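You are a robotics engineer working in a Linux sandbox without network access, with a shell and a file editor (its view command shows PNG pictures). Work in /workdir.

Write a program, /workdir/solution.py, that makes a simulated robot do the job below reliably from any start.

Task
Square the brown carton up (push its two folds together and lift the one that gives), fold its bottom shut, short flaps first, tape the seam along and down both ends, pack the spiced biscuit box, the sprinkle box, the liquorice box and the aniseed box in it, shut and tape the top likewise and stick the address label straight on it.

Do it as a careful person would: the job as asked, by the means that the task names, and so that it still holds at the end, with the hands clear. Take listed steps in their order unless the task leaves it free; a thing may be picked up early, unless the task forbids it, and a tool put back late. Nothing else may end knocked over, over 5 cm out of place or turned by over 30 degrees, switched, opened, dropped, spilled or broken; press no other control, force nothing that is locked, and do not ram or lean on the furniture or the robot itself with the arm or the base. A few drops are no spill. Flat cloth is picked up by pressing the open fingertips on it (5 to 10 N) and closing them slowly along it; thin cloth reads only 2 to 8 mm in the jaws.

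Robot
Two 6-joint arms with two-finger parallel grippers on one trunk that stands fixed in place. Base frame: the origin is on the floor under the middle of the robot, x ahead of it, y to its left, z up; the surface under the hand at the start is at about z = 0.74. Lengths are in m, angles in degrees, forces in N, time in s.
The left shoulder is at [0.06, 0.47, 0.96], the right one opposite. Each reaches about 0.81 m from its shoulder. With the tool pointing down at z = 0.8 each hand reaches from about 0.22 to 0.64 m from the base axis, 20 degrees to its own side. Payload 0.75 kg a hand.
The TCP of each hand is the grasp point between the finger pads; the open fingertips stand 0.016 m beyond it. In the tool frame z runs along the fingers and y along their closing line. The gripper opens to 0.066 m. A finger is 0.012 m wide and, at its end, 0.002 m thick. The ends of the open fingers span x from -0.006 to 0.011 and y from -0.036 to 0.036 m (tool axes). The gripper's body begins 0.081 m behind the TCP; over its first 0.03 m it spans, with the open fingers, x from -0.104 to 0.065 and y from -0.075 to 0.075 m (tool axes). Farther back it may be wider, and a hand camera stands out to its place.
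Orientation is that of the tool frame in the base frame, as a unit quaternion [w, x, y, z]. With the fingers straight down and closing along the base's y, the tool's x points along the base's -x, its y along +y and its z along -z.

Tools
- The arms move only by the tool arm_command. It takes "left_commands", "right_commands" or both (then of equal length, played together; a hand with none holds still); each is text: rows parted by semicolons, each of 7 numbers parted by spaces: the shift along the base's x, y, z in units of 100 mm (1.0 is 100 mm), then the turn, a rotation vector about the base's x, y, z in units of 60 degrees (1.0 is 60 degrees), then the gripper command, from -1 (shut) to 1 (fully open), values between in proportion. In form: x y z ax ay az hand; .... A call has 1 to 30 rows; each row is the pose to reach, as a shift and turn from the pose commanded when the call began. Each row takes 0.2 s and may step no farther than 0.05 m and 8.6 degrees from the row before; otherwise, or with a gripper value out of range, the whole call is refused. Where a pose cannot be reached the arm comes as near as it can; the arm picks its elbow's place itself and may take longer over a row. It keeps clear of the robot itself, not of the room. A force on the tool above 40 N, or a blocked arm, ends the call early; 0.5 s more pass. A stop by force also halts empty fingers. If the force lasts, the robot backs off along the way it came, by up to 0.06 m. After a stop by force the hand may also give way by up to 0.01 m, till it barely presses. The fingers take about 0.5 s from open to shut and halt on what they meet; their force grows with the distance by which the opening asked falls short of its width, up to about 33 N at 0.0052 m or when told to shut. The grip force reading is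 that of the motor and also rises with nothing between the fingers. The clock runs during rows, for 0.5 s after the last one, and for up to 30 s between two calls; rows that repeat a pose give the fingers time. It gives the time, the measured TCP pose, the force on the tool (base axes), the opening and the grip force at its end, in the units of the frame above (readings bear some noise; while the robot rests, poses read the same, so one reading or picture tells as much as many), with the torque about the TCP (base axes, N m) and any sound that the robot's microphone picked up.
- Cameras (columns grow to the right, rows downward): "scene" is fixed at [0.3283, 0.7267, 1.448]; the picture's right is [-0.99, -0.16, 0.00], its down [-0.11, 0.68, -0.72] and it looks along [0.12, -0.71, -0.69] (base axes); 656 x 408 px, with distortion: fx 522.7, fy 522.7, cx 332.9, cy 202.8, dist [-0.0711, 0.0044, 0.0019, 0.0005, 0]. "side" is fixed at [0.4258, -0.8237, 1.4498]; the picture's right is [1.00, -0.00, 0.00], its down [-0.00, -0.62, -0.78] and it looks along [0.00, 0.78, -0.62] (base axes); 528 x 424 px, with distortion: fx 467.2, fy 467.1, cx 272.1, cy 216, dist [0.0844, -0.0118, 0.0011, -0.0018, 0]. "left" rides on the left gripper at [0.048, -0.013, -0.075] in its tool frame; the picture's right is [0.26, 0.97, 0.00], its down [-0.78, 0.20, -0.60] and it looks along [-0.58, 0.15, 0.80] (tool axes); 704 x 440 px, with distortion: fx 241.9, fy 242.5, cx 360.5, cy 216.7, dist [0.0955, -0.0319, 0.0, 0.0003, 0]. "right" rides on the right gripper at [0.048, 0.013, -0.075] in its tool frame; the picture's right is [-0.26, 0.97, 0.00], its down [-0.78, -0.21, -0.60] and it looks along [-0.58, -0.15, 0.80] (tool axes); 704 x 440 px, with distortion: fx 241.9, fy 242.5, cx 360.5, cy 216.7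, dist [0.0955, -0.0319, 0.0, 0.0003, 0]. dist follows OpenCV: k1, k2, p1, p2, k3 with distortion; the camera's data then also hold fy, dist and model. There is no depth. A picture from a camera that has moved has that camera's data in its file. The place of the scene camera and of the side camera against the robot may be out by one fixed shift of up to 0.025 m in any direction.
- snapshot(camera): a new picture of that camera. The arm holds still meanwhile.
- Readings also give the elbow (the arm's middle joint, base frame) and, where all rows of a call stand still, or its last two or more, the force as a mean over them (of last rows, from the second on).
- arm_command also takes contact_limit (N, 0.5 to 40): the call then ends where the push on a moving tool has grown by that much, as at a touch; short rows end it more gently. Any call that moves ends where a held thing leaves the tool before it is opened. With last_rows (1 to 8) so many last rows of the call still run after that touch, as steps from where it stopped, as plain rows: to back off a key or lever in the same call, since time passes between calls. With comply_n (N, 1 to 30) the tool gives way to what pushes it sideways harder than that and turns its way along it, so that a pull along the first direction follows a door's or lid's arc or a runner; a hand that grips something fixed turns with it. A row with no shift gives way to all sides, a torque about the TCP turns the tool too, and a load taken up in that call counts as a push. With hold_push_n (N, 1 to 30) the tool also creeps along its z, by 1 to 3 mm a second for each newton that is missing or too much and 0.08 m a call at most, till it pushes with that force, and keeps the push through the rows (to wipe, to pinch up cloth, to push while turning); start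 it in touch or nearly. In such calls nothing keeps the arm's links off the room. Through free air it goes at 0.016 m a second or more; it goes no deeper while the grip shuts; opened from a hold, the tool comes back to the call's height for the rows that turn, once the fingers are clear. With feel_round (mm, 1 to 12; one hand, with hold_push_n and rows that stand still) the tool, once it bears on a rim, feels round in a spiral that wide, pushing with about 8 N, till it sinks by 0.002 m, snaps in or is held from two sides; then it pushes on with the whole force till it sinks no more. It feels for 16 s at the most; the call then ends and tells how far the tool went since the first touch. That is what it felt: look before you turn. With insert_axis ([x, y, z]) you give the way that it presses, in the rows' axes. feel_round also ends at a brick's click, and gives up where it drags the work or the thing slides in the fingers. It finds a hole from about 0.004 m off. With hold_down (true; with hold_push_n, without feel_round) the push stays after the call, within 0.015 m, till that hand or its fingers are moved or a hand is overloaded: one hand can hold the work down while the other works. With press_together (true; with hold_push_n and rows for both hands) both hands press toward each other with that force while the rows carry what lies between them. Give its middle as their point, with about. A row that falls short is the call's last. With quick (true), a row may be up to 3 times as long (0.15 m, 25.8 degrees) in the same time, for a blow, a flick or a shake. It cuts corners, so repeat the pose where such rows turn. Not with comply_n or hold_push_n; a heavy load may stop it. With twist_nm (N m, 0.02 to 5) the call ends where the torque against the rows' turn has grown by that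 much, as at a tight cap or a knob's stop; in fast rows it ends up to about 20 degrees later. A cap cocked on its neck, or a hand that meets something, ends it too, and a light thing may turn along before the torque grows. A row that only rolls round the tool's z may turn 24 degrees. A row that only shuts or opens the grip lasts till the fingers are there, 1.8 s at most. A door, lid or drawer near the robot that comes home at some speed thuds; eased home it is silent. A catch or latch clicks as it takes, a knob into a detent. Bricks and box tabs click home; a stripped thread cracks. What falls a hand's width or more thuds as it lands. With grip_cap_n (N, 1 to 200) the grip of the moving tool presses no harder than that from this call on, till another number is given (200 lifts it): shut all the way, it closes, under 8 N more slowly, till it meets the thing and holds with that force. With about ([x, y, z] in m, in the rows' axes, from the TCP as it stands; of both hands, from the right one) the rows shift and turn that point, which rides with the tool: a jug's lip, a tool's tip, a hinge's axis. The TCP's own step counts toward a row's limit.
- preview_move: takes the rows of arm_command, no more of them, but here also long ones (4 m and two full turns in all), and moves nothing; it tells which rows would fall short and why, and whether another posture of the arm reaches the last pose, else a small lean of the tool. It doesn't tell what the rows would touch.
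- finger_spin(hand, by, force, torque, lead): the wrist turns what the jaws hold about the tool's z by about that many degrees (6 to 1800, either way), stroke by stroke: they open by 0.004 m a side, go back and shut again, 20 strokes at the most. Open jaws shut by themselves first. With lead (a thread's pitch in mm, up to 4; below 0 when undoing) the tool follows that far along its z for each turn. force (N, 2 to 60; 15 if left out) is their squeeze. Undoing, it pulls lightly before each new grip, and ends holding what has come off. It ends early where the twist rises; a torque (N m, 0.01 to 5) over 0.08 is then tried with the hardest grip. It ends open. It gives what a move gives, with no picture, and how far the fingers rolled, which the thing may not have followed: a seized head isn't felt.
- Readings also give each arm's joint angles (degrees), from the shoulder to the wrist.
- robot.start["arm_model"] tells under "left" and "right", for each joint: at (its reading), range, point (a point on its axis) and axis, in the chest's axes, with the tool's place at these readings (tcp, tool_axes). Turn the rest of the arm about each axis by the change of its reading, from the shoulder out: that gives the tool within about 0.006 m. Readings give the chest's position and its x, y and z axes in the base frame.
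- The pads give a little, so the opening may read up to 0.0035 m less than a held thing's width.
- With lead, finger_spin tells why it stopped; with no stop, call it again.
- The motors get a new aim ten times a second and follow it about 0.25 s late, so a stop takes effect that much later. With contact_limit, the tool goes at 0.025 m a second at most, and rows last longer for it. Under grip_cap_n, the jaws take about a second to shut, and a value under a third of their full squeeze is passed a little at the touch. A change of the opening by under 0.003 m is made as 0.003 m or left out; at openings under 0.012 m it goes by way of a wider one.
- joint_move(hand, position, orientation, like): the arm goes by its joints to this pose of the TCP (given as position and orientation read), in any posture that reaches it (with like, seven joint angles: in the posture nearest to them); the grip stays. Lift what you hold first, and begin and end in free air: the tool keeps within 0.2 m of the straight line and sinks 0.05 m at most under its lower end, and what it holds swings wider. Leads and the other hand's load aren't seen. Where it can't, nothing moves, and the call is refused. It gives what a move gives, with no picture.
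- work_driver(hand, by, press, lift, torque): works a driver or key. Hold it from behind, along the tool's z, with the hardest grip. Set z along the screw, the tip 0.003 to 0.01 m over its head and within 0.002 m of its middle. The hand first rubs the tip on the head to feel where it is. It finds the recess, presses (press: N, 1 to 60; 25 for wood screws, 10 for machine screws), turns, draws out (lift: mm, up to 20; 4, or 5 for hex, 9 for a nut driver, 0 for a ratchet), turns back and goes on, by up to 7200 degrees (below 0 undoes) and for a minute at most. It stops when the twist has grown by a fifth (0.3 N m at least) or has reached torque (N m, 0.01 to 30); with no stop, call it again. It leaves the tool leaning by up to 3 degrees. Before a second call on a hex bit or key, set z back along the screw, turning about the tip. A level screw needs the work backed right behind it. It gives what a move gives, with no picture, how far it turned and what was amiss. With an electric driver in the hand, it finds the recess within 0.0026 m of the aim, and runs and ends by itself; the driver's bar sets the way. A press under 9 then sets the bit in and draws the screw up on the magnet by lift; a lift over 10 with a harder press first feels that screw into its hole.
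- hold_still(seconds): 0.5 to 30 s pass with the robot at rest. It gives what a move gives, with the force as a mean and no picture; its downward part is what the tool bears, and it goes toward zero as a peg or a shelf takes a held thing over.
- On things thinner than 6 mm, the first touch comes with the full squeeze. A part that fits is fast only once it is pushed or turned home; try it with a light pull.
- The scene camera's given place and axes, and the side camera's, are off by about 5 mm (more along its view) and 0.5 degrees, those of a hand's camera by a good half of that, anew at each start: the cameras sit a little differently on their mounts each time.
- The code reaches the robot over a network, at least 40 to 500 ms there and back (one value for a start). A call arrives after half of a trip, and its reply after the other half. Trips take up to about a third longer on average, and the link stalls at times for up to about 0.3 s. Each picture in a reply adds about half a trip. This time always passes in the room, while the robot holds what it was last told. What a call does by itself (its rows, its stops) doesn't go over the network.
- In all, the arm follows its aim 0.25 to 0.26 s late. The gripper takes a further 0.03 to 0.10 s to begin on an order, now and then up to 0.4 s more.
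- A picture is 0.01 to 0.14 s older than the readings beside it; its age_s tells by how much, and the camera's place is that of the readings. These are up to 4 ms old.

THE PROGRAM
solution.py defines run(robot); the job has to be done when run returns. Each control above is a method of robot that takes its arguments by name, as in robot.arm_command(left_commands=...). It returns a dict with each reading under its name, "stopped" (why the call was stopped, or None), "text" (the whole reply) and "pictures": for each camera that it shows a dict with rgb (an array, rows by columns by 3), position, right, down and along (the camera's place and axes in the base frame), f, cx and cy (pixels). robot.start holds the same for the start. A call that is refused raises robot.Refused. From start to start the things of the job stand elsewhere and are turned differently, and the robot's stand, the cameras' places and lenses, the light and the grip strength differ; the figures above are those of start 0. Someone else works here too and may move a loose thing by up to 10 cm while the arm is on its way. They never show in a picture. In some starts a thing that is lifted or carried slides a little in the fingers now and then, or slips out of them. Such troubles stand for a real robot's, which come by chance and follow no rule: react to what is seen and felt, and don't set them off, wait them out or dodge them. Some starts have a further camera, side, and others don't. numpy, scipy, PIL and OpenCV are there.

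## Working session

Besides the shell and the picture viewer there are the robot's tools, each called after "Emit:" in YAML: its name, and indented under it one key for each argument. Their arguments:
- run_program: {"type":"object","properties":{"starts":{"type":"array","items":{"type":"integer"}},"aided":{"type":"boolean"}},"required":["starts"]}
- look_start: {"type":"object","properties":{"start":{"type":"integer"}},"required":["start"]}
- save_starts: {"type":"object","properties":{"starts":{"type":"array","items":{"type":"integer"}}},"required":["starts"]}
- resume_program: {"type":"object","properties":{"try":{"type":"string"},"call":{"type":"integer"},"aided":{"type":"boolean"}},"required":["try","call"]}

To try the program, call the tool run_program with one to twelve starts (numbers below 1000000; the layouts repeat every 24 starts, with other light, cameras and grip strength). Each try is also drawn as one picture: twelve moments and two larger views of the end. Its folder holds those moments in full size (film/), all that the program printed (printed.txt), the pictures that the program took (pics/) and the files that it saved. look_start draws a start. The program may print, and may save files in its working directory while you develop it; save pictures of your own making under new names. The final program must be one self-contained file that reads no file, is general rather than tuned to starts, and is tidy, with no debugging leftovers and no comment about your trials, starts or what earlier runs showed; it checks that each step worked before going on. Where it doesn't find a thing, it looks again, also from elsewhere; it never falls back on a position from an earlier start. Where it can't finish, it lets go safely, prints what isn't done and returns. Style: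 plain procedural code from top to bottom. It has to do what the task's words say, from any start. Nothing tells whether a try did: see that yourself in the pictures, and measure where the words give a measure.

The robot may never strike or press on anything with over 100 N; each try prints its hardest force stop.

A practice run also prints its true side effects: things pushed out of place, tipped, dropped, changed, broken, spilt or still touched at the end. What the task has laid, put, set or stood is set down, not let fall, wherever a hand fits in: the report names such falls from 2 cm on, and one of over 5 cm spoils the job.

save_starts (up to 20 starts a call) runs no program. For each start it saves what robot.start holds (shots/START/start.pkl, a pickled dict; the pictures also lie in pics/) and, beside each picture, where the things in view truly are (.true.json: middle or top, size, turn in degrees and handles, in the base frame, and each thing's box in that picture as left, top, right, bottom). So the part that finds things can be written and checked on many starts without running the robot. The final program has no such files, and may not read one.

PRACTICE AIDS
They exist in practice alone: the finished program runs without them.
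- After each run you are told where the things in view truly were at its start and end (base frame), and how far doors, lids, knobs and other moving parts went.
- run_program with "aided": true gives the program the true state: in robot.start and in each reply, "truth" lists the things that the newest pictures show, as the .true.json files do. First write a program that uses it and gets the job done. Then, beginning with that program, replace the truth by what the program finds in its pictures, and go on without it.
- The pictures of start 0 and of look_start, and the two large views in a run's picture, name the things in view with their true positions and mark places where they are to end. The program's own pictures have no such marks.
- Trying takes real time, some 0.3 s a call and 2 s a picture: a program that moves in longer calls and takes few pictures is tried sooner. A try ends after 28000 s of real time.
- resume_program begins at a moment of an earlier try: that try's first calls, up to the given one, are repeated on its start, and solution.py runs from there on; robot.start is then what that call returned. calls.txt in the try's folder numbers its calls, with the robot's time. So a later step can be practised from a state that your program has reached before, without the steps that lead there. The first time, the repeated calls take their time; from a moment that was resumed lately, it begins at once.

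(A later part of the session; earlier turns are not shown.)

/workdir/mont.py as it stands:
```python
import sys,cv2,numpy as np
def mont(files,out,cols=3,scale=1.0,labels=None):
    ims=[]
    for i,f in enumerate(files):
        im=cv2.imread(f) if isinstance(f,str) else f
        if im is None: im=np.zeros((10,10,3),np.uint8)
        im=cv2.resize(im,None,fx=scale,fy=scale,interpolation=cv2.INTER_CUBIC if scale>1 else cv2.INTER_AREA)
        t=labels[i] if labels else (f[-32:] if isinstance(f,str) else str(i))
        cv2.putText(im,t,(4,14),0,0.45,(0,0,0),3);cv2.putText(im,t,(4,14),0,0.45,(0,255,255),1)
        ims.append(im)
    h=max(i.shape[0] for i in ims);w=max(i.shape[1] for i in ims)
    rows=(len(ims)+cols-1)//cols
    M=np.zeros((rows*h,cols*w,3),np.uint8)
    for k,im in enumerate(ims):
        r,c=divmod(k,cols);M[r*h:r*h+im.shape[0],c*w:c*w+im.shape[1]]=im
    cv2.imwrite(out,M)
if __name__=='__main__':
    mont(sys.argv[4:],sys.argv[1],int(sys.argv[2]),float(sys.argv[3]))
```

View /workdir/v/a.png

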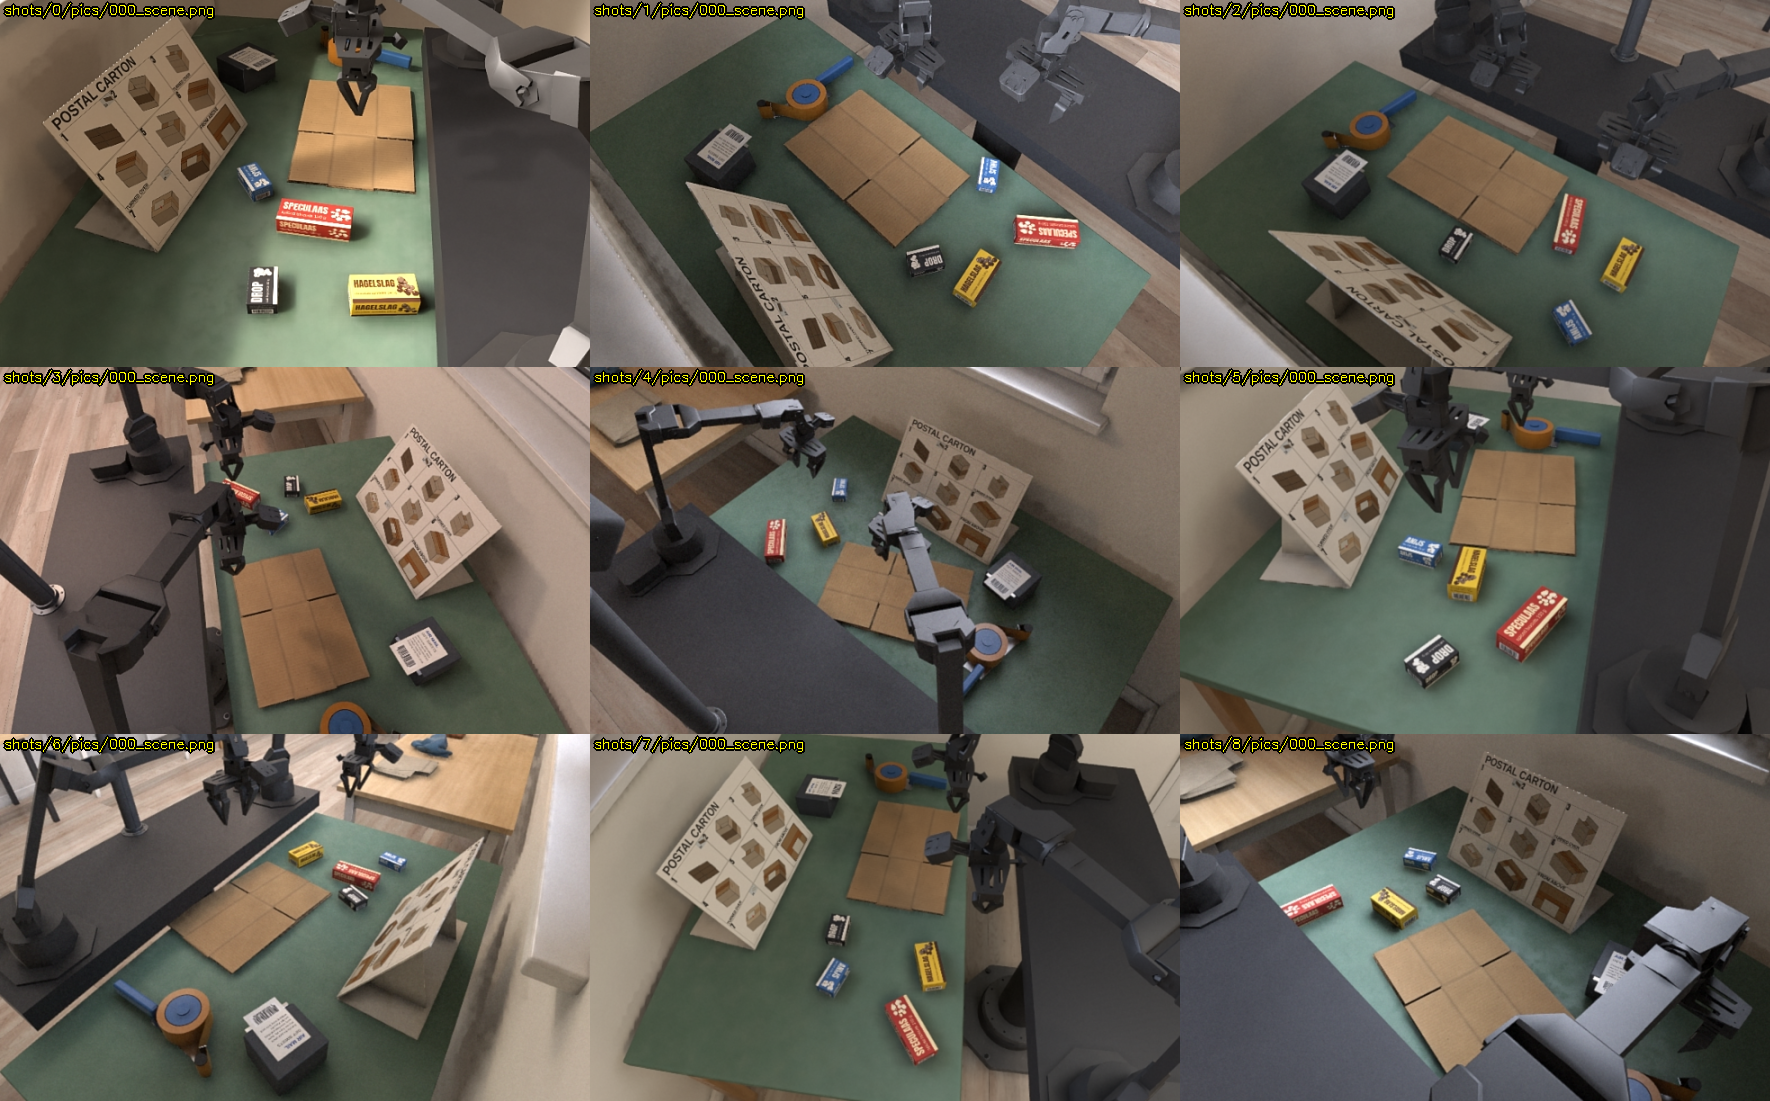

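View /workdir/v/b.png

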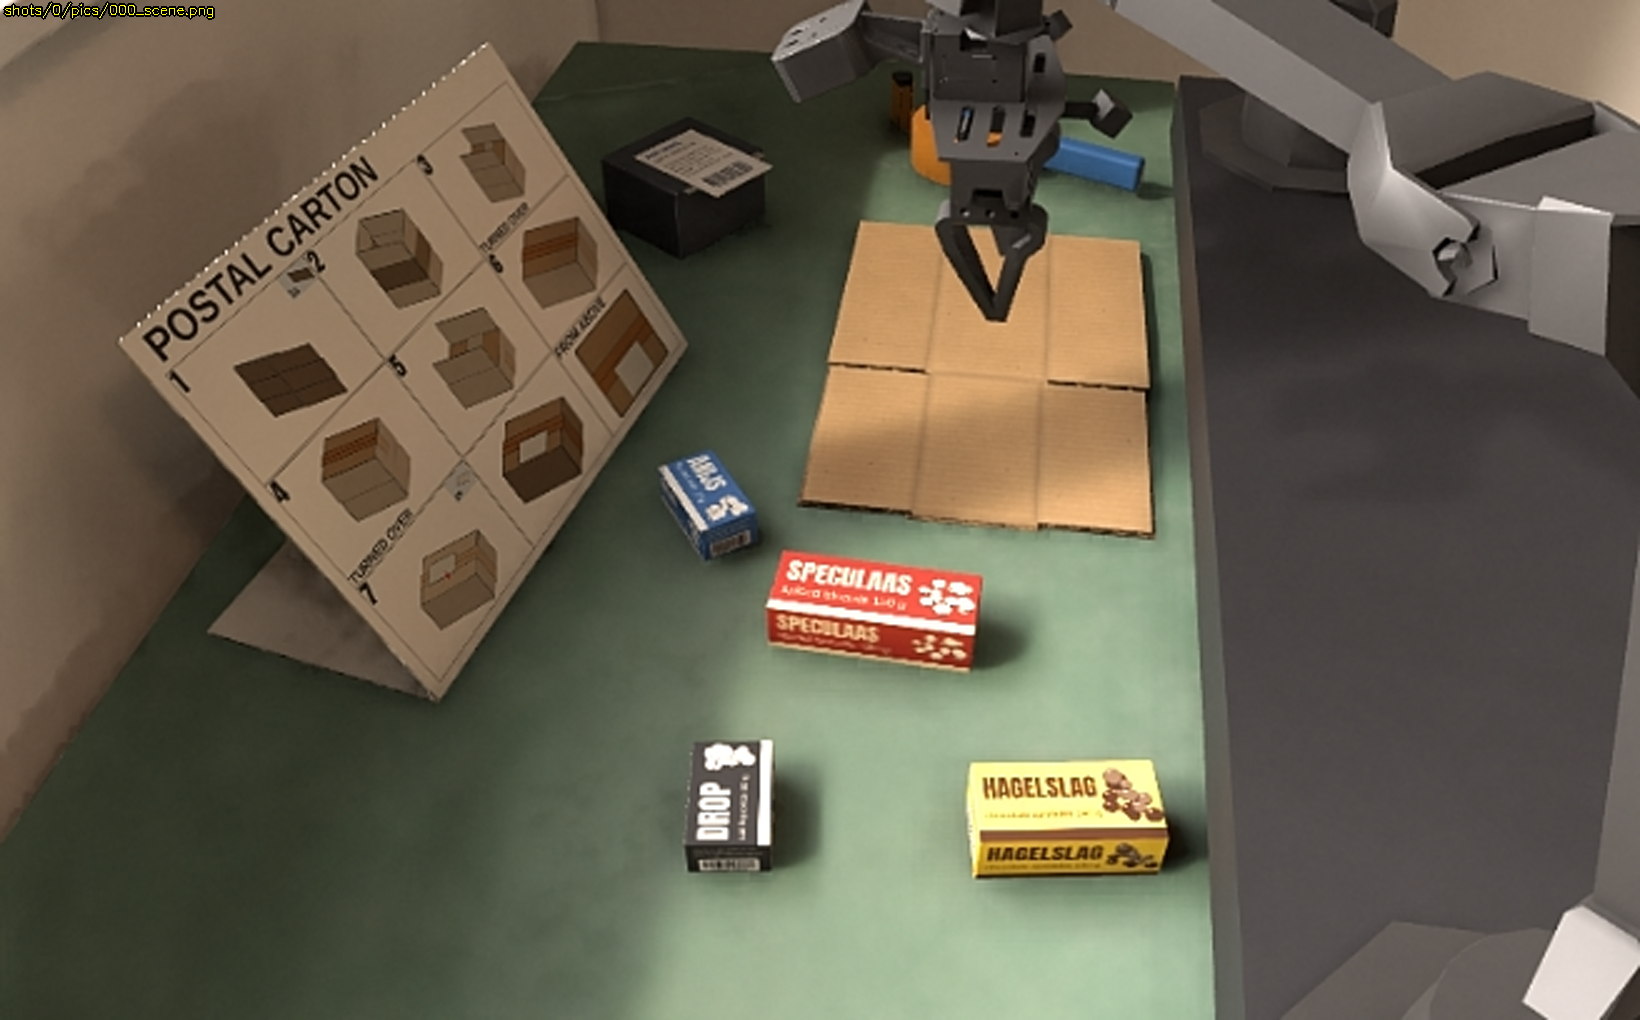

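```bash
cd /workdir; python3 - <<'E'
import json,glob,os,pickle
th={}
for s in [8,32,1,9]:
    for f in glob.glob(f'shots/{s}/pics/*.true.json'):
        for t in json.load(open(f))['things']: th.setdefault(t['name'],(s,t))
for n,t in th.items(): print(t)
names=set()
for s in range(40):
    for f in glob.glob(f'shots/{s}/pics/*.true.json'):
        for t in json.load(open(f))['things']: names.add(t['name'])
print(names)
for s in range(40):
    d=pickle.load(open(f'shots/{s}/start.pkl','rb'))
    P=d['pictures']
    print(s,d['left_position'],d['right_position'],d['chest position'],[round(x,2) for x in d['arm_model']['left']['point'][1]],P['scene']['position'],P['scene']['rgb'].shape[:2],P['scene']['f'],P['side']['position'] if 'side' in P else None,P['left']['rgb'].shape[:2],P['left']['f'],P['right']['f'])
E
```

```text
(8, {'name': 'brown carton', 'centre': [0.391, -0.021, 0.742], 'size': [0.24, 0.101, 0.004], 'yaw': -101.0, 'tilt': 0, 'foot_top_z': [0.74, 0.743], 'box': [226, 220, 311, 276]})
(8, {'name': 'spiced biscuit box', 'centre': [0.254, 0.337, 0.76], 'size': [0.14, 0.055, 0.04], 'yaw': 173.0, 'tilt': 0, 'foot_top_z': [0.74, 0.78], 'box': [404, 257, 487, 325]})
(8, {'name': 'brown carton inside', 'top': [0.348, -0.013, 0.828], 'size': [0.228, 0.158], 'yaw': -101.0})
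(8, {'name': 'sprinkle box', 'centre': [0.4, 0.193, 0.76], 'size': [0.11, 0.055, 0.04], 'yaw': 94.0, 'tilt': 0, 'foot_top_z': [0.74, 0.78], 'box': [299, 254, 366, 317]})
(8, {'name': 'liquorice box', 'centre': [0.532, 0.165, 0.755], 'size': [0.075, 0.05, 0.03], 'yaw': 99.0, 'tilt': 0, 'foot_top_z': [0.74, 0.77], 'box': [241, 291, 292, 342]})
(8, {'name': 'aniseed box', 'centre': [0.564, 0.299, 0.756], 'size': [0.08, 0.045, 0.032], 'yaw': 118.0, 'tilt': 0, 'foot_top_z': [0.74, 0.772], 'box': [279, 355, 338, 409]})
(8, {'name': 'address label', 'centre': [0.581, -0.33, 0.815], 'size': [0.076, 0.114, 0.0], 'yaw': -74.0, 'tilt': 0, 'foot_top_z': [0.814, 0.816], 'box': [68, 154, 134, 192]})
(8, {'name': 'blue tape gun', 'centre': [0.358, -0.486, 0.769], 'size': [0.307, 0.125, 0.058], 'yaw': -3.0, 'tilt': 0, 'foot_top_z': [0.74, 0.798], 'handles': [[0.263, -0.498, 0.769]], 'box': [90, 100, 205, 152]})
(8, {'name': 'label feeder', 'centre': [0.606, -0.323, 0.777], 'size': [0.12, 0.118, 0.075], 'yaw': -74.0, 'tilt': 0, 'foot_top_z': [0.74, 0.815], 'box': [51, 158, 136, 228]})
(8, {'name': 'brown carton right top flap', 'centre': [0.44, -0.24, 0.745], 'handles': [[0.474, -0.246, 0.745]], 'moves': 'turns', 'axis': [-0.19, -0.98, 0.03], 'pivot': [0.398, -0.231, 0.745], 'now': -0.0, 'shut_open': [90.0, 0.0]})
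(8, {'name': 'brown carton right wall', 'centre': [0.352, -0.223, 0.745], 'moves': 'turns', 'axis': [-0.98, 0.19, 0.0], 'pivot': [0.368, -0.139, 0.743], 'now': 2.0, 'shut_open': [90.0, 0.0]})
(8, {'name': 'brown carton back top flap', 'centre': [0.451, -0.206, 0.752], 'handles': [[0.485, -0.213, 0.752]], 'moves': 'turns', 'axis': [0.19, 0.98, 0.0], 'pivot': [0.408, -0.198, 0.752], 'now': 0.0, 'shut_open': [90.0, 0.0], 'box': [152, 164, 227, 234]})
(8, {'name': 'brown carton back wall', 'centre': [0.359, -0.188, 0.752], 'moves': 'turns', 'axis': [-0.98, 0.19, 0.0], 'pivot': [0.336, -0.306, 0.75], 'now': 178.0, 'shut_open': [90.0, 0.0], 'box': [185, 152, 269, 221]})
(8, {'name': 'brown carton left wall', 'centre': [0.398, 0.013, 0.749], 'moves': 'turns', 'axis': [-0.98, 0.19, 0.0], 'pivot': [0.382, -0.07, 0.75], 'now': 2.0, 'shut_open': [90.0, 0.0], 'box': [229, 206, 309, 273]})
(8, {'name': 'brown carton left bottom flap', 'centre': [0.31, 0.031, 0.749], 'handles': [[0.271, 0.01, 0.75]], 'moves': 'turns', 'axis': [-0.19, -0.98, 0.03], 'pivot': [0.352, 0.022, 0.749], 'now': 0.0, 'shut_open': [90.0, 0.0], 'box': [268, 193, 343, 254]})
(8, {'name': 'brown carton left top flap', 'centre': [0.486, -0.004, 0.749], 'handles': [[0.521, -0.011, 0.749]], 'moves': 'turns', 'axis': [0.19, 0.98, -0.03], 'pivot': [0.444, 0.004, 0.749], 'now': 0.0, 'shut_open': [90.0, 0.0], 'box': [193, 220, 268, 291]})
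(1, {'name': 'brown carton front bottom flap', 'centre': [0.349, -0.026, 0.742], 'handles': [[0.314, 0.013, 0.742]], 'moves': 'turns', 'axis': [-0.01, 1.0, 0.0], 'pivot': [0.392, -0.026, 0.742], 'now': 0.0, 'shut_open': [90.0, 0.0], 'box': [286, 183, 346, 253]})
(1, {'name': 'brown carton back bottom flap', 'centre': [0.35, -0.196, 0.752], 'handles': [[0.316, -0.235, 0.752]], 'moves': 'turns', 'axis': [0.01, -1.0, 0.0], 'pivot': [0.394, -0.196, 0.752], 'now': 0.0, 'shut_open': [90.0, 0.0], 'box': [316, 176, 346, 194]})
(1, {'name': 'brown carton front top flap', 'centre': [0.537, -0.025, 0.742], 'handles': [[0.571, -0.024, 0.742]], 'moves': 'turns', 'axis': [0.01, -1.0, 0.0], 'pivot': [0.493, -0.025, 0.742], 'now': 0.0, 'shut_open': [90.0, 0.0], 'box': [214, 163, 271, 227]})
{'liquorice box', 'aniseed box', 'address label', 'spiced biscuit box', 'brown carton right bottom flap', 'sprinkle box', 'brown carton left bottom flap', 'label feeder', 'brown carton back bottom flap', 'brown carton', 'brown carton back top flap', 'brown carton right wall', 'brown carton front top flap', 'brown carton right top flap', 'brown carton inside', 'brown carton left wall', 'blue tape gun', 'brown carton front bottom flap', 'brown carton back wall', 'brown carton left top flap'}
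0 [0.3341, 0.1149, 1.0422] [0.3677, -0.1961, 0.9765] [-0.0001, 0.0001, 0.9601] [0.06, 0.47, 0.0] [0.3283 0.7267 1.448 ] (408, 656) 522.7 [ 0.4258 -0.8237  1.4498] (440, 704) 241.9 241.9
1 [0.3056, 0.1799, 1.0809] [0.3405, -0.0883, 0.9774] [0.0001, -0.0001, 0.96] [0.06, 0.47, 0.0] [0.8468 0.3634 1.6862] (408, 656) 485.5 [0.2391 0.5351 1.6479] (440, 704) 241.9 241.9
2 [0.3782, 0.1779, 0.9963] [0.3254, -0.1357, 0.9876] [-0.0002, -0.0001, 0.9601] [0.06, 0.47, 0.0] [0.9128 0.1961 1.6034] (408, 656) 436.4 [ 0.1961 -0.7965  1.421 ] (440, 704) 241.9 241.9
3 [0.3182, 0.1551, 1.0318] [0.2804, -0.0642, 0.9508] [0.0, 0.0, 0.9601] [0.06, 0.47, 0.0] [ 0.3149 -0.5609  1.6394] (408, 656) 400.8 [0.74   0.5012 1.6393] (440, 704) 241.9 241.9
4 [0.428, 0.3161, 0.9748] [0.338, -0.0988, 0.9883] [0.0002, 0.0, 0.9601] [0.06, 0.47, 0.0] [-0.1744 -0.5105  1.9264] (408, 656) 522.7 [-0.185   0.5616  1.9259] (440, 704) 241.9 241.9
5 [0.4174, 0.3162, 1.0261] [0.3937, -0.1337, 0.95] [-0.0, 0.0, 0.9599] [0.06, 0.47, 0.0] [0.2202 0.8265 1.3973] (408, 656) 515.1 [ 0.2578 -0.6631  1.5258] (440, 704) 241.9 241.9
6 [0.4508, 0.305, 1.0116] [0.2862, -0.0325, 1.0337] [-0.0001, 0.0, 0.9601] [0.06, 0.47, 0.0] [ 0.822  -0.6422  1.4358] (408, 656) 399.6 [-0.0658 -0.6732  1.4429] (440, 704) 241.9 241.9
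7 [0.3206, 0.1489, 1.0232] [0.3773, -0.1777, 0.9772] [0.0001, -0.0001, 0.9601] [0.06, 0.47, 0.0] [0.4381 0.6285 1.6321] (408, 656) 438.2 [ 0.8331 -0.5556  1.6316] (440, 704) 241.9 241.9
8 [0.4133, 0.3032, 1.0209] [0.3936, -0.4699, 1.014] [-0.0001, 0.0001, 0.96] [0.06, 0.47, 0.0] [-0.0149 -0.5339  1.579 ] (408, 656) 522.7 [0.8396 0.5359 1.4308] (440, 704) 241.9 241.9
9 [0.3439, 0.238, 1.0797] [0.3795, -0.6414, 1.035] [0.0001, 0.0001, 0.9599] [0.06, 0.47, 0.0] [ 0.0683 -0.6024  1.7113] (408, 656) 387.4 [0.7207 0.4381 1.7338] (440, 704) 241.9 241.9
10 [0.3862, 0.2927, 0.9812] [0.3476, -0.0525, 1.0143] [0.0001, 0.0, 0.96] [0.06, 0.47, 0.0] [0.1034 0.7642 1.3856] (408, 656) 514.8 [-0.1503  1.3483  1.7812] (440, 704) 241.9 241.9
11 [0.444, 0.3912, 1.0385] [0.3491, -0.0376, 0.9875] [0.0, 0.0, 0.9602] [0.06, 0.47, 0.0] [-0.0802 -0.3805  1.5681] (408, 656) 522.7 [-0.0884  1.4538  1.7649] (440, 704) 241.9 241.9
12 [0.2627, 0.1232, 1.0768] [0.3314, -0.1206, 0.9929] [-0.0001, 0.0001, 0.9598] [0.06, 0.47, 0.0] [0.2887 0.781  1.5261] (408, 656) 477.3 [0.2495 1.2136 2.1623] (440, 704) 241.9 241.9
13 [0.2649, 0.1171, 1.0664] [0.2745, -0.089, 1.0658] [0.0, -0.0001, 0.9599] [0.06, 0.47, 0.0] [0.133  0.7017 1.3855] (408, 656) 465.3 [-0.0813  1.3081  1.7706] (440, 704) 241.9 241.9
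14 [0.3843, 0.2303, 1.0028] [0.2803, -0.0675, 1.0472] [0.0001, 0.0, 0.9601] [0.06, 0.47, 0.0] [0.2821 0.7835 1.5038] (408, 656) 473.2 [ 0.8804 -0.3329  1.6476] (440, 704) 241.9 241.9
15 [0.3191, 0.1537, 1.0608] [0.3443, -0.6967, 1.0707] [-0.0, -0.0, 0.96] [0.06, 0.47, 0.0] [ 0.0347 -0.7094  1.6445] (408, 656) 431.3 [0.3303 0.5503 1.6439] (440, 704) 241.9 241.9
16 [0.3414, 0.4006, 1.0548] [0.2873, -0.01, 1.0465] [-0.0001, 0.0, 0.96] [0.06, 0.47, 0.0] [ 0.2739 -0.6301  1.4819] (408, 656) 470.4 [0.8962 0.8865 1.8504] (440, 704) 241.9 241.9
17 [0.3801, 0.1724, 0.9886] [0.2709, -0.1, 1.0553] [0.0002, 0.0001, 0.96] [0.06, 0.47, 0.0] [ 0.1017 -0.4725  1.6289] (408, 656) 497.1 [1.039  0.7755 1.7221] (440, 704) 241.9 241.9
18 [0.3997, 0.2954, 1.0181] [0.2857, -0.0372, 1.0342] [-0.0, -0.0001, 0.9601] [0.06, 0.47, 0.0] [ 0.0663 -0.6643  1.8955] (408, 656) 522.7 [0.2339 0.7951 1.3809] (440, 704) 241.9 241.9
19 [0.3648, 0.2036, 1.0122] [0.3364, -0.1048, 1.003] [0.0, -0.0001, 0.9601] [0.06, 0.47, 0.0] [ 0.297  -0.6623  1.5738] (408, 656) 514.6 [0.879  0.5266 1.5188] (440, 704) 241.9 241.9
20 [0.2838, 0.056, 1.0417] [0.3844, -0.2276, 0.9973] [-0.0002, -0.0, 0.9601] [0.06, 0.47, 0.0] [0.9417 0.227  1.6212] (408, 656) 444.3 [ 0.1757 -0.9488  1.88  ] (440, 704) 241.9 241.9
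21 [0.3351, 0.251, 1.0783] [0.2752, -0.0887, 1.0677] [-0.0, 0.0001, 0.9601] [0.06, 0.47, 0.0] [ 0.7716 -0.5837  1.6211] (408, 656) 355.2 [-0.1507  0.7223  1.8748] (440, 704) 241.9 241.9
22 [0.3121, 0.3434, 1.0782] [0.3489, -0.0439, 0.977] [-0.0002, 0.0001, 0.96] [0.06, 0.47, 0.0] [0.9492 0.1986 1.6221] (408, 656) 436.1 [-0.0531  0.706   1.8952] (440, 704) 241.9 241.9
23 [0.3409, 0.0936, 0.9949] [0.3717, -0.1897, 1.0133] [0.0001, 0.0001, 0.96] [0.06, 0.47, 0.0] [ 0.8992 -0.1636  1.6167] (408, 656) 449.5 [-0.1031  0.5101  1.8928] (440, 704) 241.9 241.9
24 [0.26, 0.128, 1.0694] [0.3709, -0.1905, 1.0174] [0.0002, -0.0, 0.9599] [0.06, 0.47, 0.0] [-0.5115 -0.83    2.1277] (408, 656) 522.7 [0.4331 0.8521 1.8403] (440, 704) 241.9 241.9
25 [0.3687, 0.1976, 1.0121] [0.3283, -0.1291, 1.0449] [-0.0, -0.0001, 0.9599] [0.06, 0.47, 0.0] [0.3709 0.7772 1.4154] (408, 656) 469.5 [0.8938 0.5289 1.5492] (440, 704) 241.9 241.9
26 [0.3248, 0.1412, 1.0335] [0.3143, -0.7296, 1.0652] [0.0, 0.0001, 0.9601] [0.06, 0.47, 0.0] [0.93   0.3061 1.5324] (408, 656) 380.4 [-0.5238  0.724   2.0119] (440, 704) 241.9 241.9
27 [0.3163, 0.1581, 1.0224] [0.3393, -0.0944, 0.9885] [0.0001, 0.0001, 0.9601] [0.06, 0.47, 0.0] [0.0734 0.7255 1.3986] (408, 656) 476.6 [0.6768 0.7622 1.4   ] (440, 704) 241.9 241.9
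28 [0.3097, 0.1728, 1.0705] [0.2815, -0.0636, 1.0705] [-0.0001, 0.0001, 0.9598] [0.06, 0.47, 0.0] [-0.3321 -0.7431  2.2172] (408, 656) 522.7 [0.6032 0.7448 1.4248] (440, 704) 241.9 241.9
29 [0.3757, 0.2365, 1.0013] [0.3377, -0.0988, 1.0063] [0.0001, 0.0, 0.9601] [0.06, 0.47, 0.0] [-0.1453  0.4098  1.5946] (408, 656) 515.4 [ 0.2342 -0.6709  1.5109] (440, 704) 241.9 241.9
30 [0.3505, 0.2292, 1.0785] [0.2846, -0.0462, 1.0676] [0.0, 0.0001, 0.9599] [0.06, 0.47, 0.0] [0.2282 0.7737 1.4735] (408, 656) 522.7 [0.8331 0.3032 1.6871] (440, 704) 241.9 241.9
31 [0.3274, 0.7127, 0.9799] [0.309, -0.1717, 1.0491] [0.0001, -0.0, 0.96] [0.06, 0.47, 0.0] [0.3509 0.9221 1.645 ] (408, 656) 522.7 [-0.2488  1.2556  2.1501] (440, 704) 241.9 241.9
32 [0.3974, 0.2961, 1.0284] [0.3943, -0.47, 1.0217] [-0.0001, -0.0, 0.9602] [0.06, 0.47, 0.0] [-0.0937  0.3753  1.5708] (408, 656) 467.8 [-0.0473 -0.5155  1.5724] (440, 704) 241.9 241.9
33 [0.3316, 0.255, 1.0753] [0.3496, -0.0356, 0.9984] [-0.0, 0.0, 0.9599] [0.06, 0.47, 0.0] [0.2514 0.869  1.3962] (408, 656) 506.6 [0.8521 0.3935 1.6648] (440, 704) 241.9 241.9
34 [0.3366, 0.2488, 1.0328] [0.2822, -0.0554, 0.9504] [-0.0004, -0.0001, 0.96] [0.06, 0.47, 0.0] [0.0483 0.7569 1.3569] (408, 656) 512.0 [0.6242 0.751  1.444 ] (440, 704) 241.9 241.9
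35 [0.358, 0.2801, 1.0079] [0.2871, -0.0195, 1.0717] [0.0001, 0.0, 0.9599] [0.06, 0.47, 0.0] [ 0.2148 -0.5466  1.5874] (408, 656) 522.7 [-0.0132  0.9259  1.7936] (440, 704) 241.9 241.9
36 [0.3594, 0.2134, 0.9863] [0.3747, -0.1832, 0.9802] [0.0001, -0.0001, 0.96] [0.06, 0.47, 0.0] [0.1715 0.8611 1.9301] (408, 656) 522.7 [0.8941 0.3742 1.6556] (440, 704) 241.9 241.9
37 [0.3742, 0.1845, 0.9731] [0.3249, -0.137, 0.9892] [0.0001, 0.0, 0.9601] [0.06, 0.47, 0.0] [0.7428 0.503  1.5654] (408, 656) 453.8 [-0.2791  0.9244  2.0987] (440, 704) 241.9 241.9
38 [0.4425, 0.3942, 0.9988] [0.2844, -0.0452, 1.0748] [0.0001, 0.0001, 0.96] [0.06, 0.47, 0.0] [0.0578 1.064  1.6516] (408, 656) 522.7 [0.9894 0.545  1.4544] (440, 704) 241.9 241.9
39 [0.3256, 0.1392, 1.0433] [0.3268, -0.1326, 1.0251] [0.0, -0.0001, 0.96] [0.06, 0.47, 0.0] [0.2891 0.8113 1.4187] (408, 656) 484.2 [0.7646 0.4777 1.6916] (440, 704) 241.9 241.9
```

Emit:
look_start:
  start: 9

```text
time: 0.0
left_position: [0.3439, 0.238, 1.0797]
left_orientation: [-0.008, 0.002, 1.0, 0.005]
left_ft_force: [-0.2, -1.3, -0.1]
left_ft_torque: [-0.01, -0.06, 0.0]
left_grip_width: 0.0659
left_finger_force: 0.0
left_joint angles: [39.2, 2.2, 0.0, 83.6, 0.1, 95.3, 39.0]
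left_elbow: [0.1151, 0.425, 1.257]
right_position: [0.3795, -0.6414, 1.035]
right_orientation: [-0.012, 0.002, 1.0, 0.006]
right_ft_force: [-0.4, 0.6, 0.3]
right_ft_torque: [0.05, 0.03, -0.04]
right_grip_width: 0.0659
right_finger_force: 0.0
right_joint angles: [-28.2, 1.8, 0.0, 92.6, -0.1, 87.1, -28.0]
right_elbow: [0.1211, -0.5031, 1.258]
chest position: [0.0001, 0.0001, 0.9599]
chest axes: [[1.0, -0.0002, 0.0], [0.0002, 1.0, 0.0], [0.0, 0.0, 1.0]]
pictures: runs/003_start9/pics/000_scene.png, runs/003_start9/pics/000_right.png, runs/003_start9/pics/000_left.png, runs/003_start9/pics/000_side.png
```

```bash
cd /workdir; python3 mont.py v/a.png 2 1.3 runs/003_start9/pics/000_{scene,side,left,right}.png; python3 mont.py v/b.png 2 1.3 shots/{8,26,15,32}/pics/000_right.png
```

```text
(no output)
```

View /workdir/v/a.png

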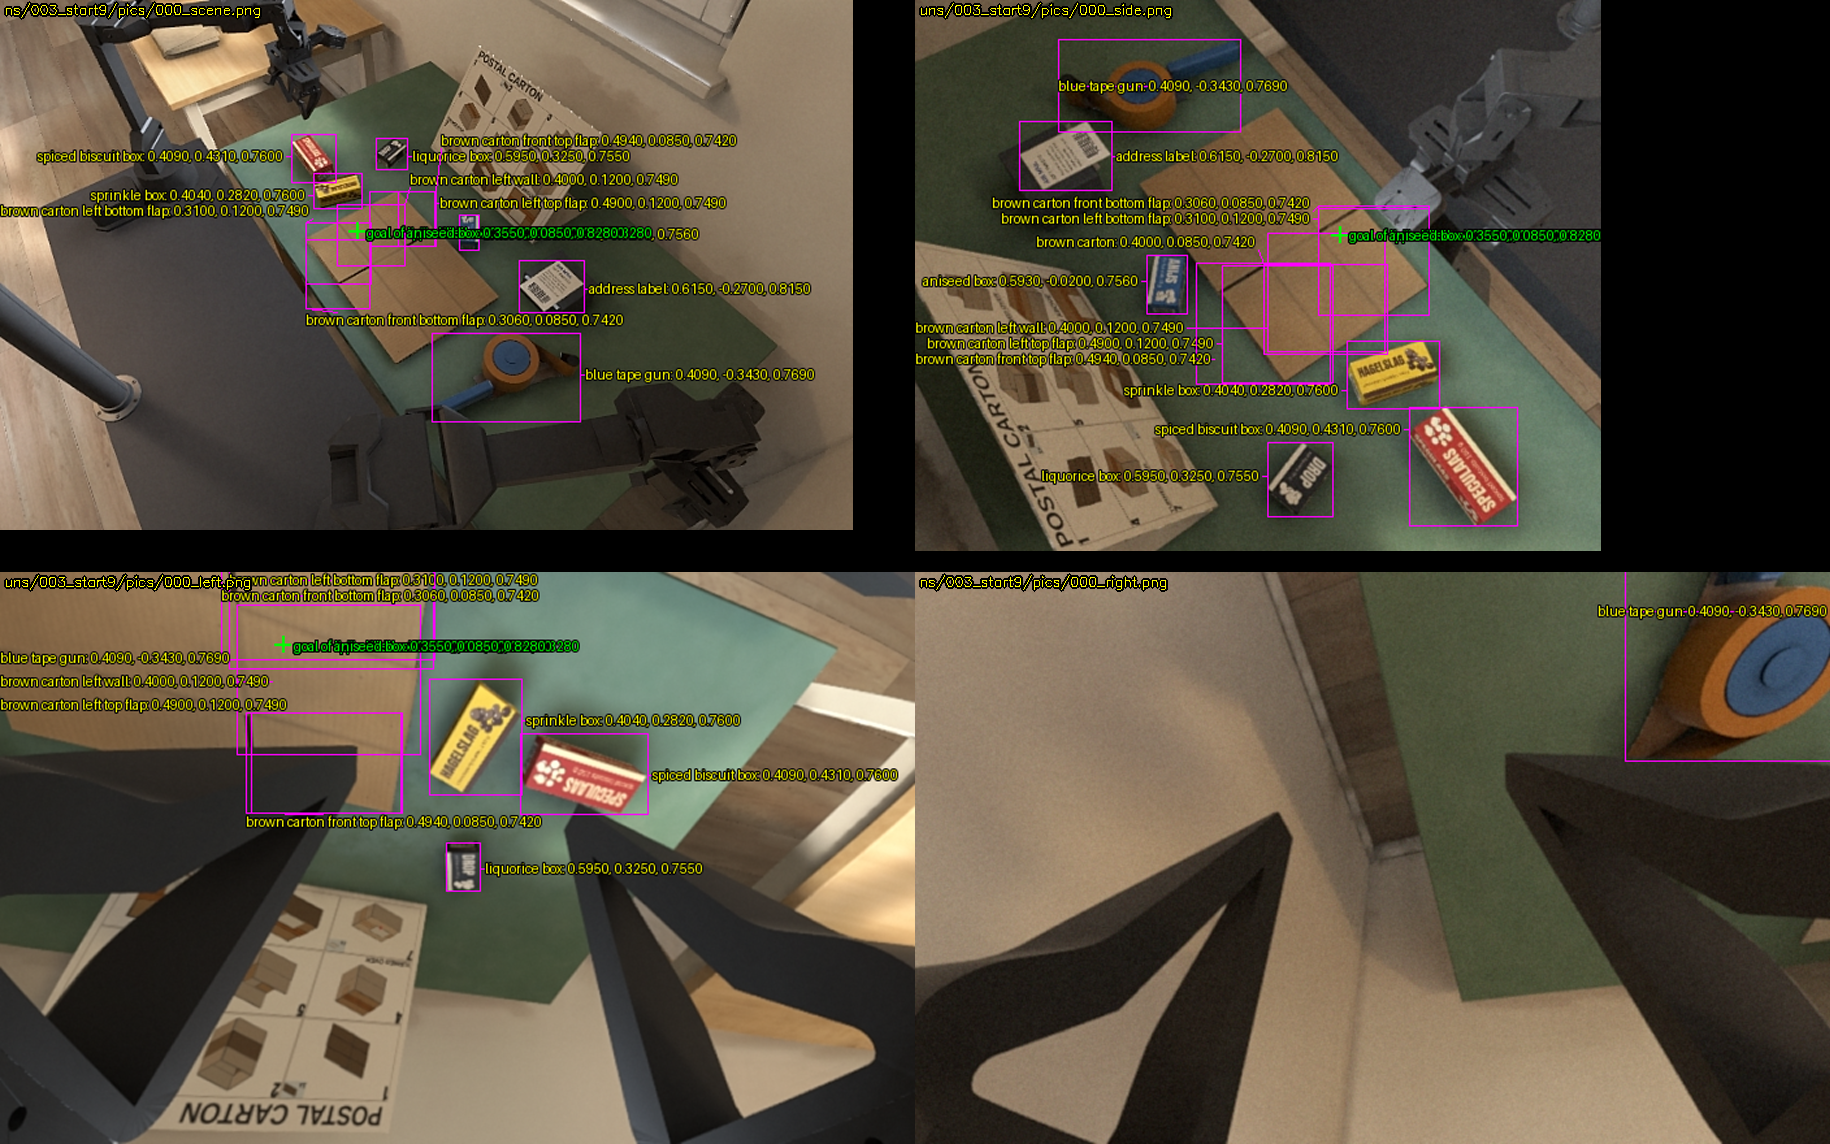

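View /workdir/v/b.png

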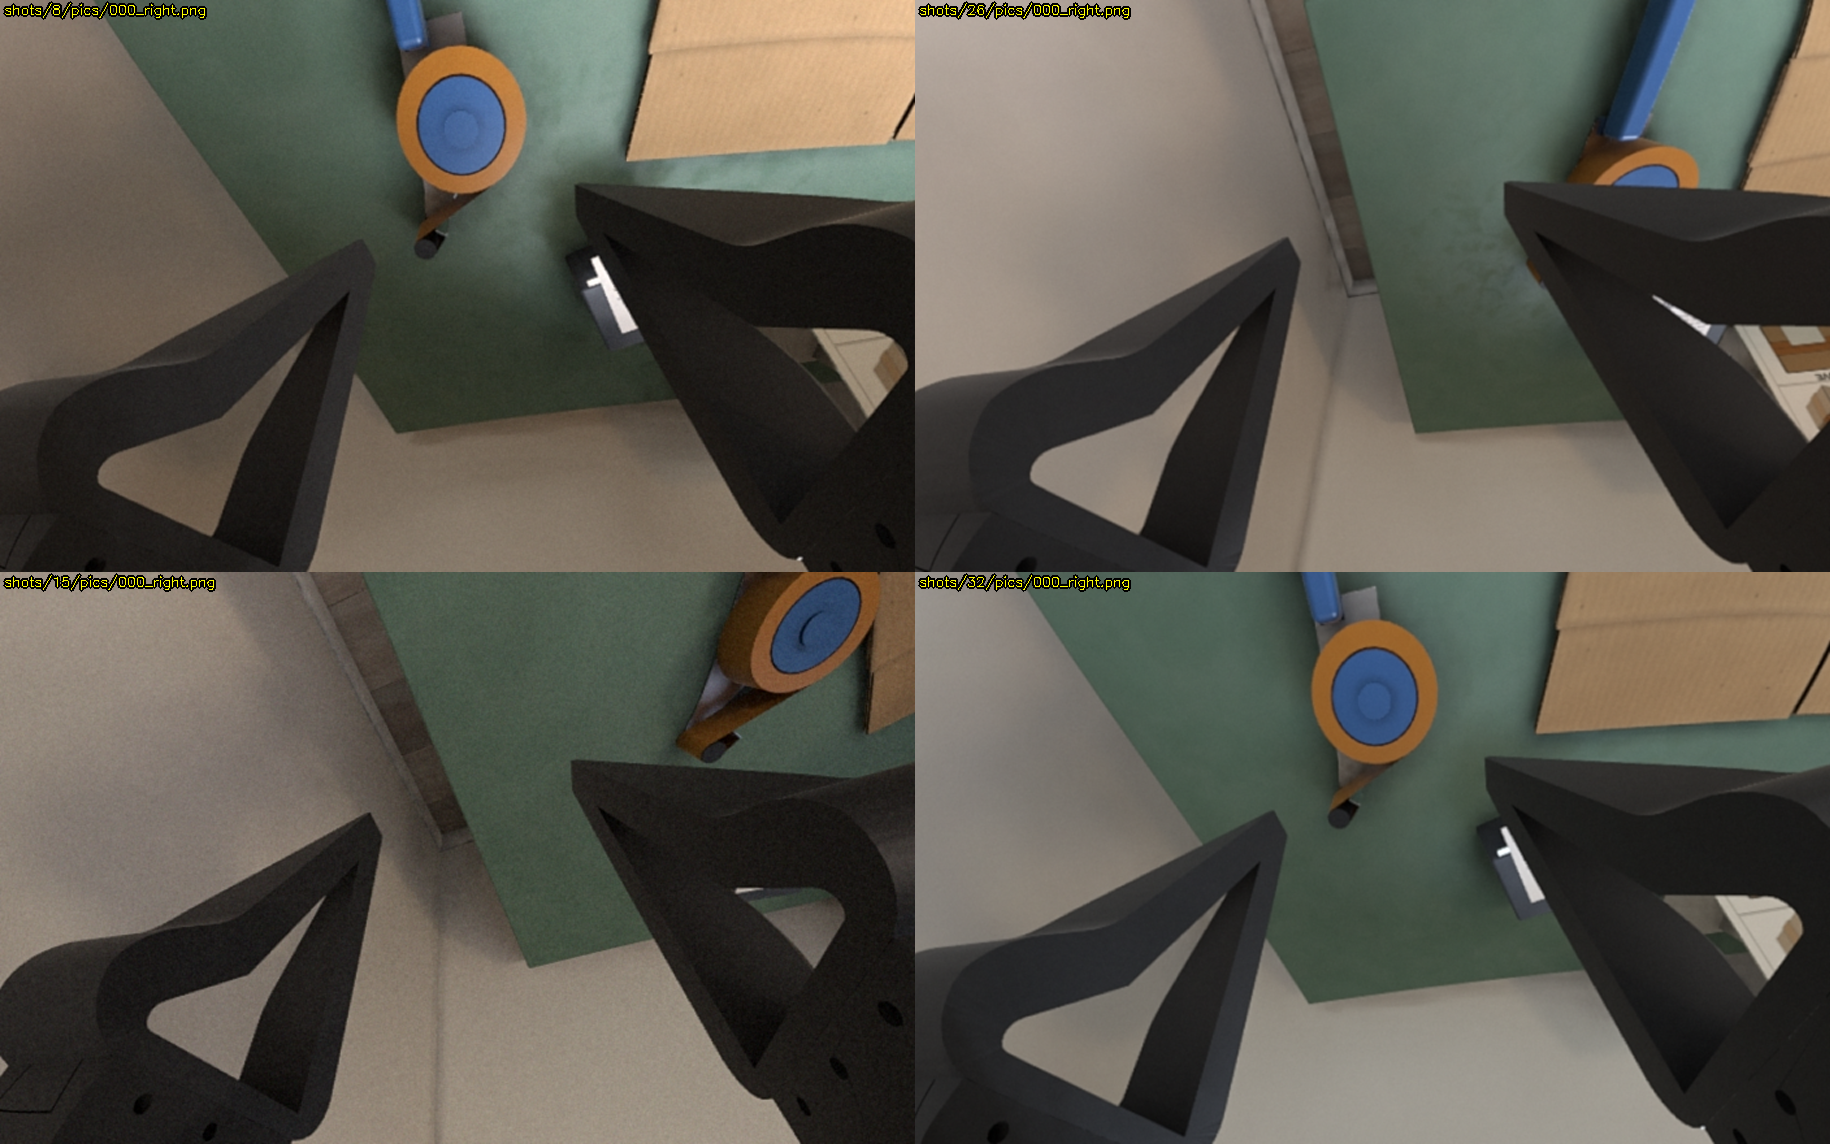

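```bash
cd /workdir; mkdir -p src; cat > src/x0.py <<'E'
import numpy as np, cv2, json
from scipy.spatial.transform import Rotation as Rot, Slerp
R=None
CMD={}
LAST={}
def quatR(q): return Rot.from_quat([q[1],q[2],q[3],q[0]]).as_matrix()
def init(robot):
    global R
    R=robot
    LAST.update(robot.start)
    for h in ('left','right'):
        CMD[h]=[np.array(robot.start[h+'_position']),quatR(robot.start[h+'_orientation']),1.0]
def frame(z,x):
    z=np.array(z,float);z/=np.linalg.norm(z);x=np.array(x,float);x=x-z*(x@z);x/=np.linalg.norm(x)
    return np.c_[x,np.cross(z,x),z]
def move(h,p=None,M=None,g=None,step=0.04,ang=8,**kw):
    p0,M0,g0=CMD[h]
    p=p0 if p is None else np.array(p,float);M=M0 if M is None else M;g=g0 if g is None else g
    rv=Rot.from_matrix(M@M0.T).as_rotvec()
    n=int(max(1,np.ceil(np.linalg.norm(p-p0)/step),np.ceil(np.degrees(np.linalg.norm(rv))/ang)))
    rows=[' '.join('%.4f'%v for v in [*((p-p0)*k/n*10),*(np.degrees(rv)*k/n/60),g]) for k in range(1,n+1)]
    r=R.arm_command(**{h+'_commands':';'.join(rows)},**kw)
    CMD[h]=[p,M,g];LAST.update(r)
    return r
CAM={'left':(np.array([0.048,-0.013,-0.075]),np.array([-0.58,0.15,0.80])),'right':(np.array([0.048,0.013,-0.075]),np.array([-0.58,-0.15,0.80]))}
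def lookat(h,target,d,M):
    c,a=CAM[h]
    return move(h,np.array(target)-M@(c+a*d),M)
def run(robot):
    init(robot)
    print(dir(robot))
    print(json.dumps(robot.start.get('truth'))[:300])
    r=move('right',[0.33,-0.45,0.98],frame([0,0,-1],[-1,0,0]))
    print(r['text']);print(r.keys()); print(r['pictures'].keys())
    print([t['name'] for t in r['truth']] if isinstance(r['truth'],list) else r['truth'].keys())
    r=robot.snapshot(camera='right');print(r['text'],r.keys())
    # gun close
    r=lookat('right',[0.47,-0.49,0.77],0.17,frame([-0.3,0,-1],[-1,0,0]));print(r['text'])
    r=lookat('right',[0.38,-0.49,0.77],0.24,frame([-0.5,0,-1],[-1,0,0]));print(r['text'])
    r=lookat('right',[0.58,-0.33,0.80],0.18,frame([0,0,-1],[-1,-0.3,0]));print(r['text'])
    r=lookat('right',[0.58,-0.33,0.80],0.20,frame([0.4,0.4,-1],[-1,-1,0]));print(r['text'])
    r=move('right',[0.33,-0.45,1.0],frame([0,0,-1],[-1,0,0]))
    # board
    r=move('left',[0.50,0.15,1.05],frame([0.2,0,-1],[-1,0.3,0]));print(r['text'])
    r=move('left',[0.62,0.1,1.0],frame([0.6,0,-1],[-1,0.3,0]));print(r['text'])
    r=move('left',[0.62,0.05,1.0],frame([1,0,-0.8],[-1,0.3,0]));print(r['text'])
E
cp src/x0.py solution.py
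```

```text
(no output)
```

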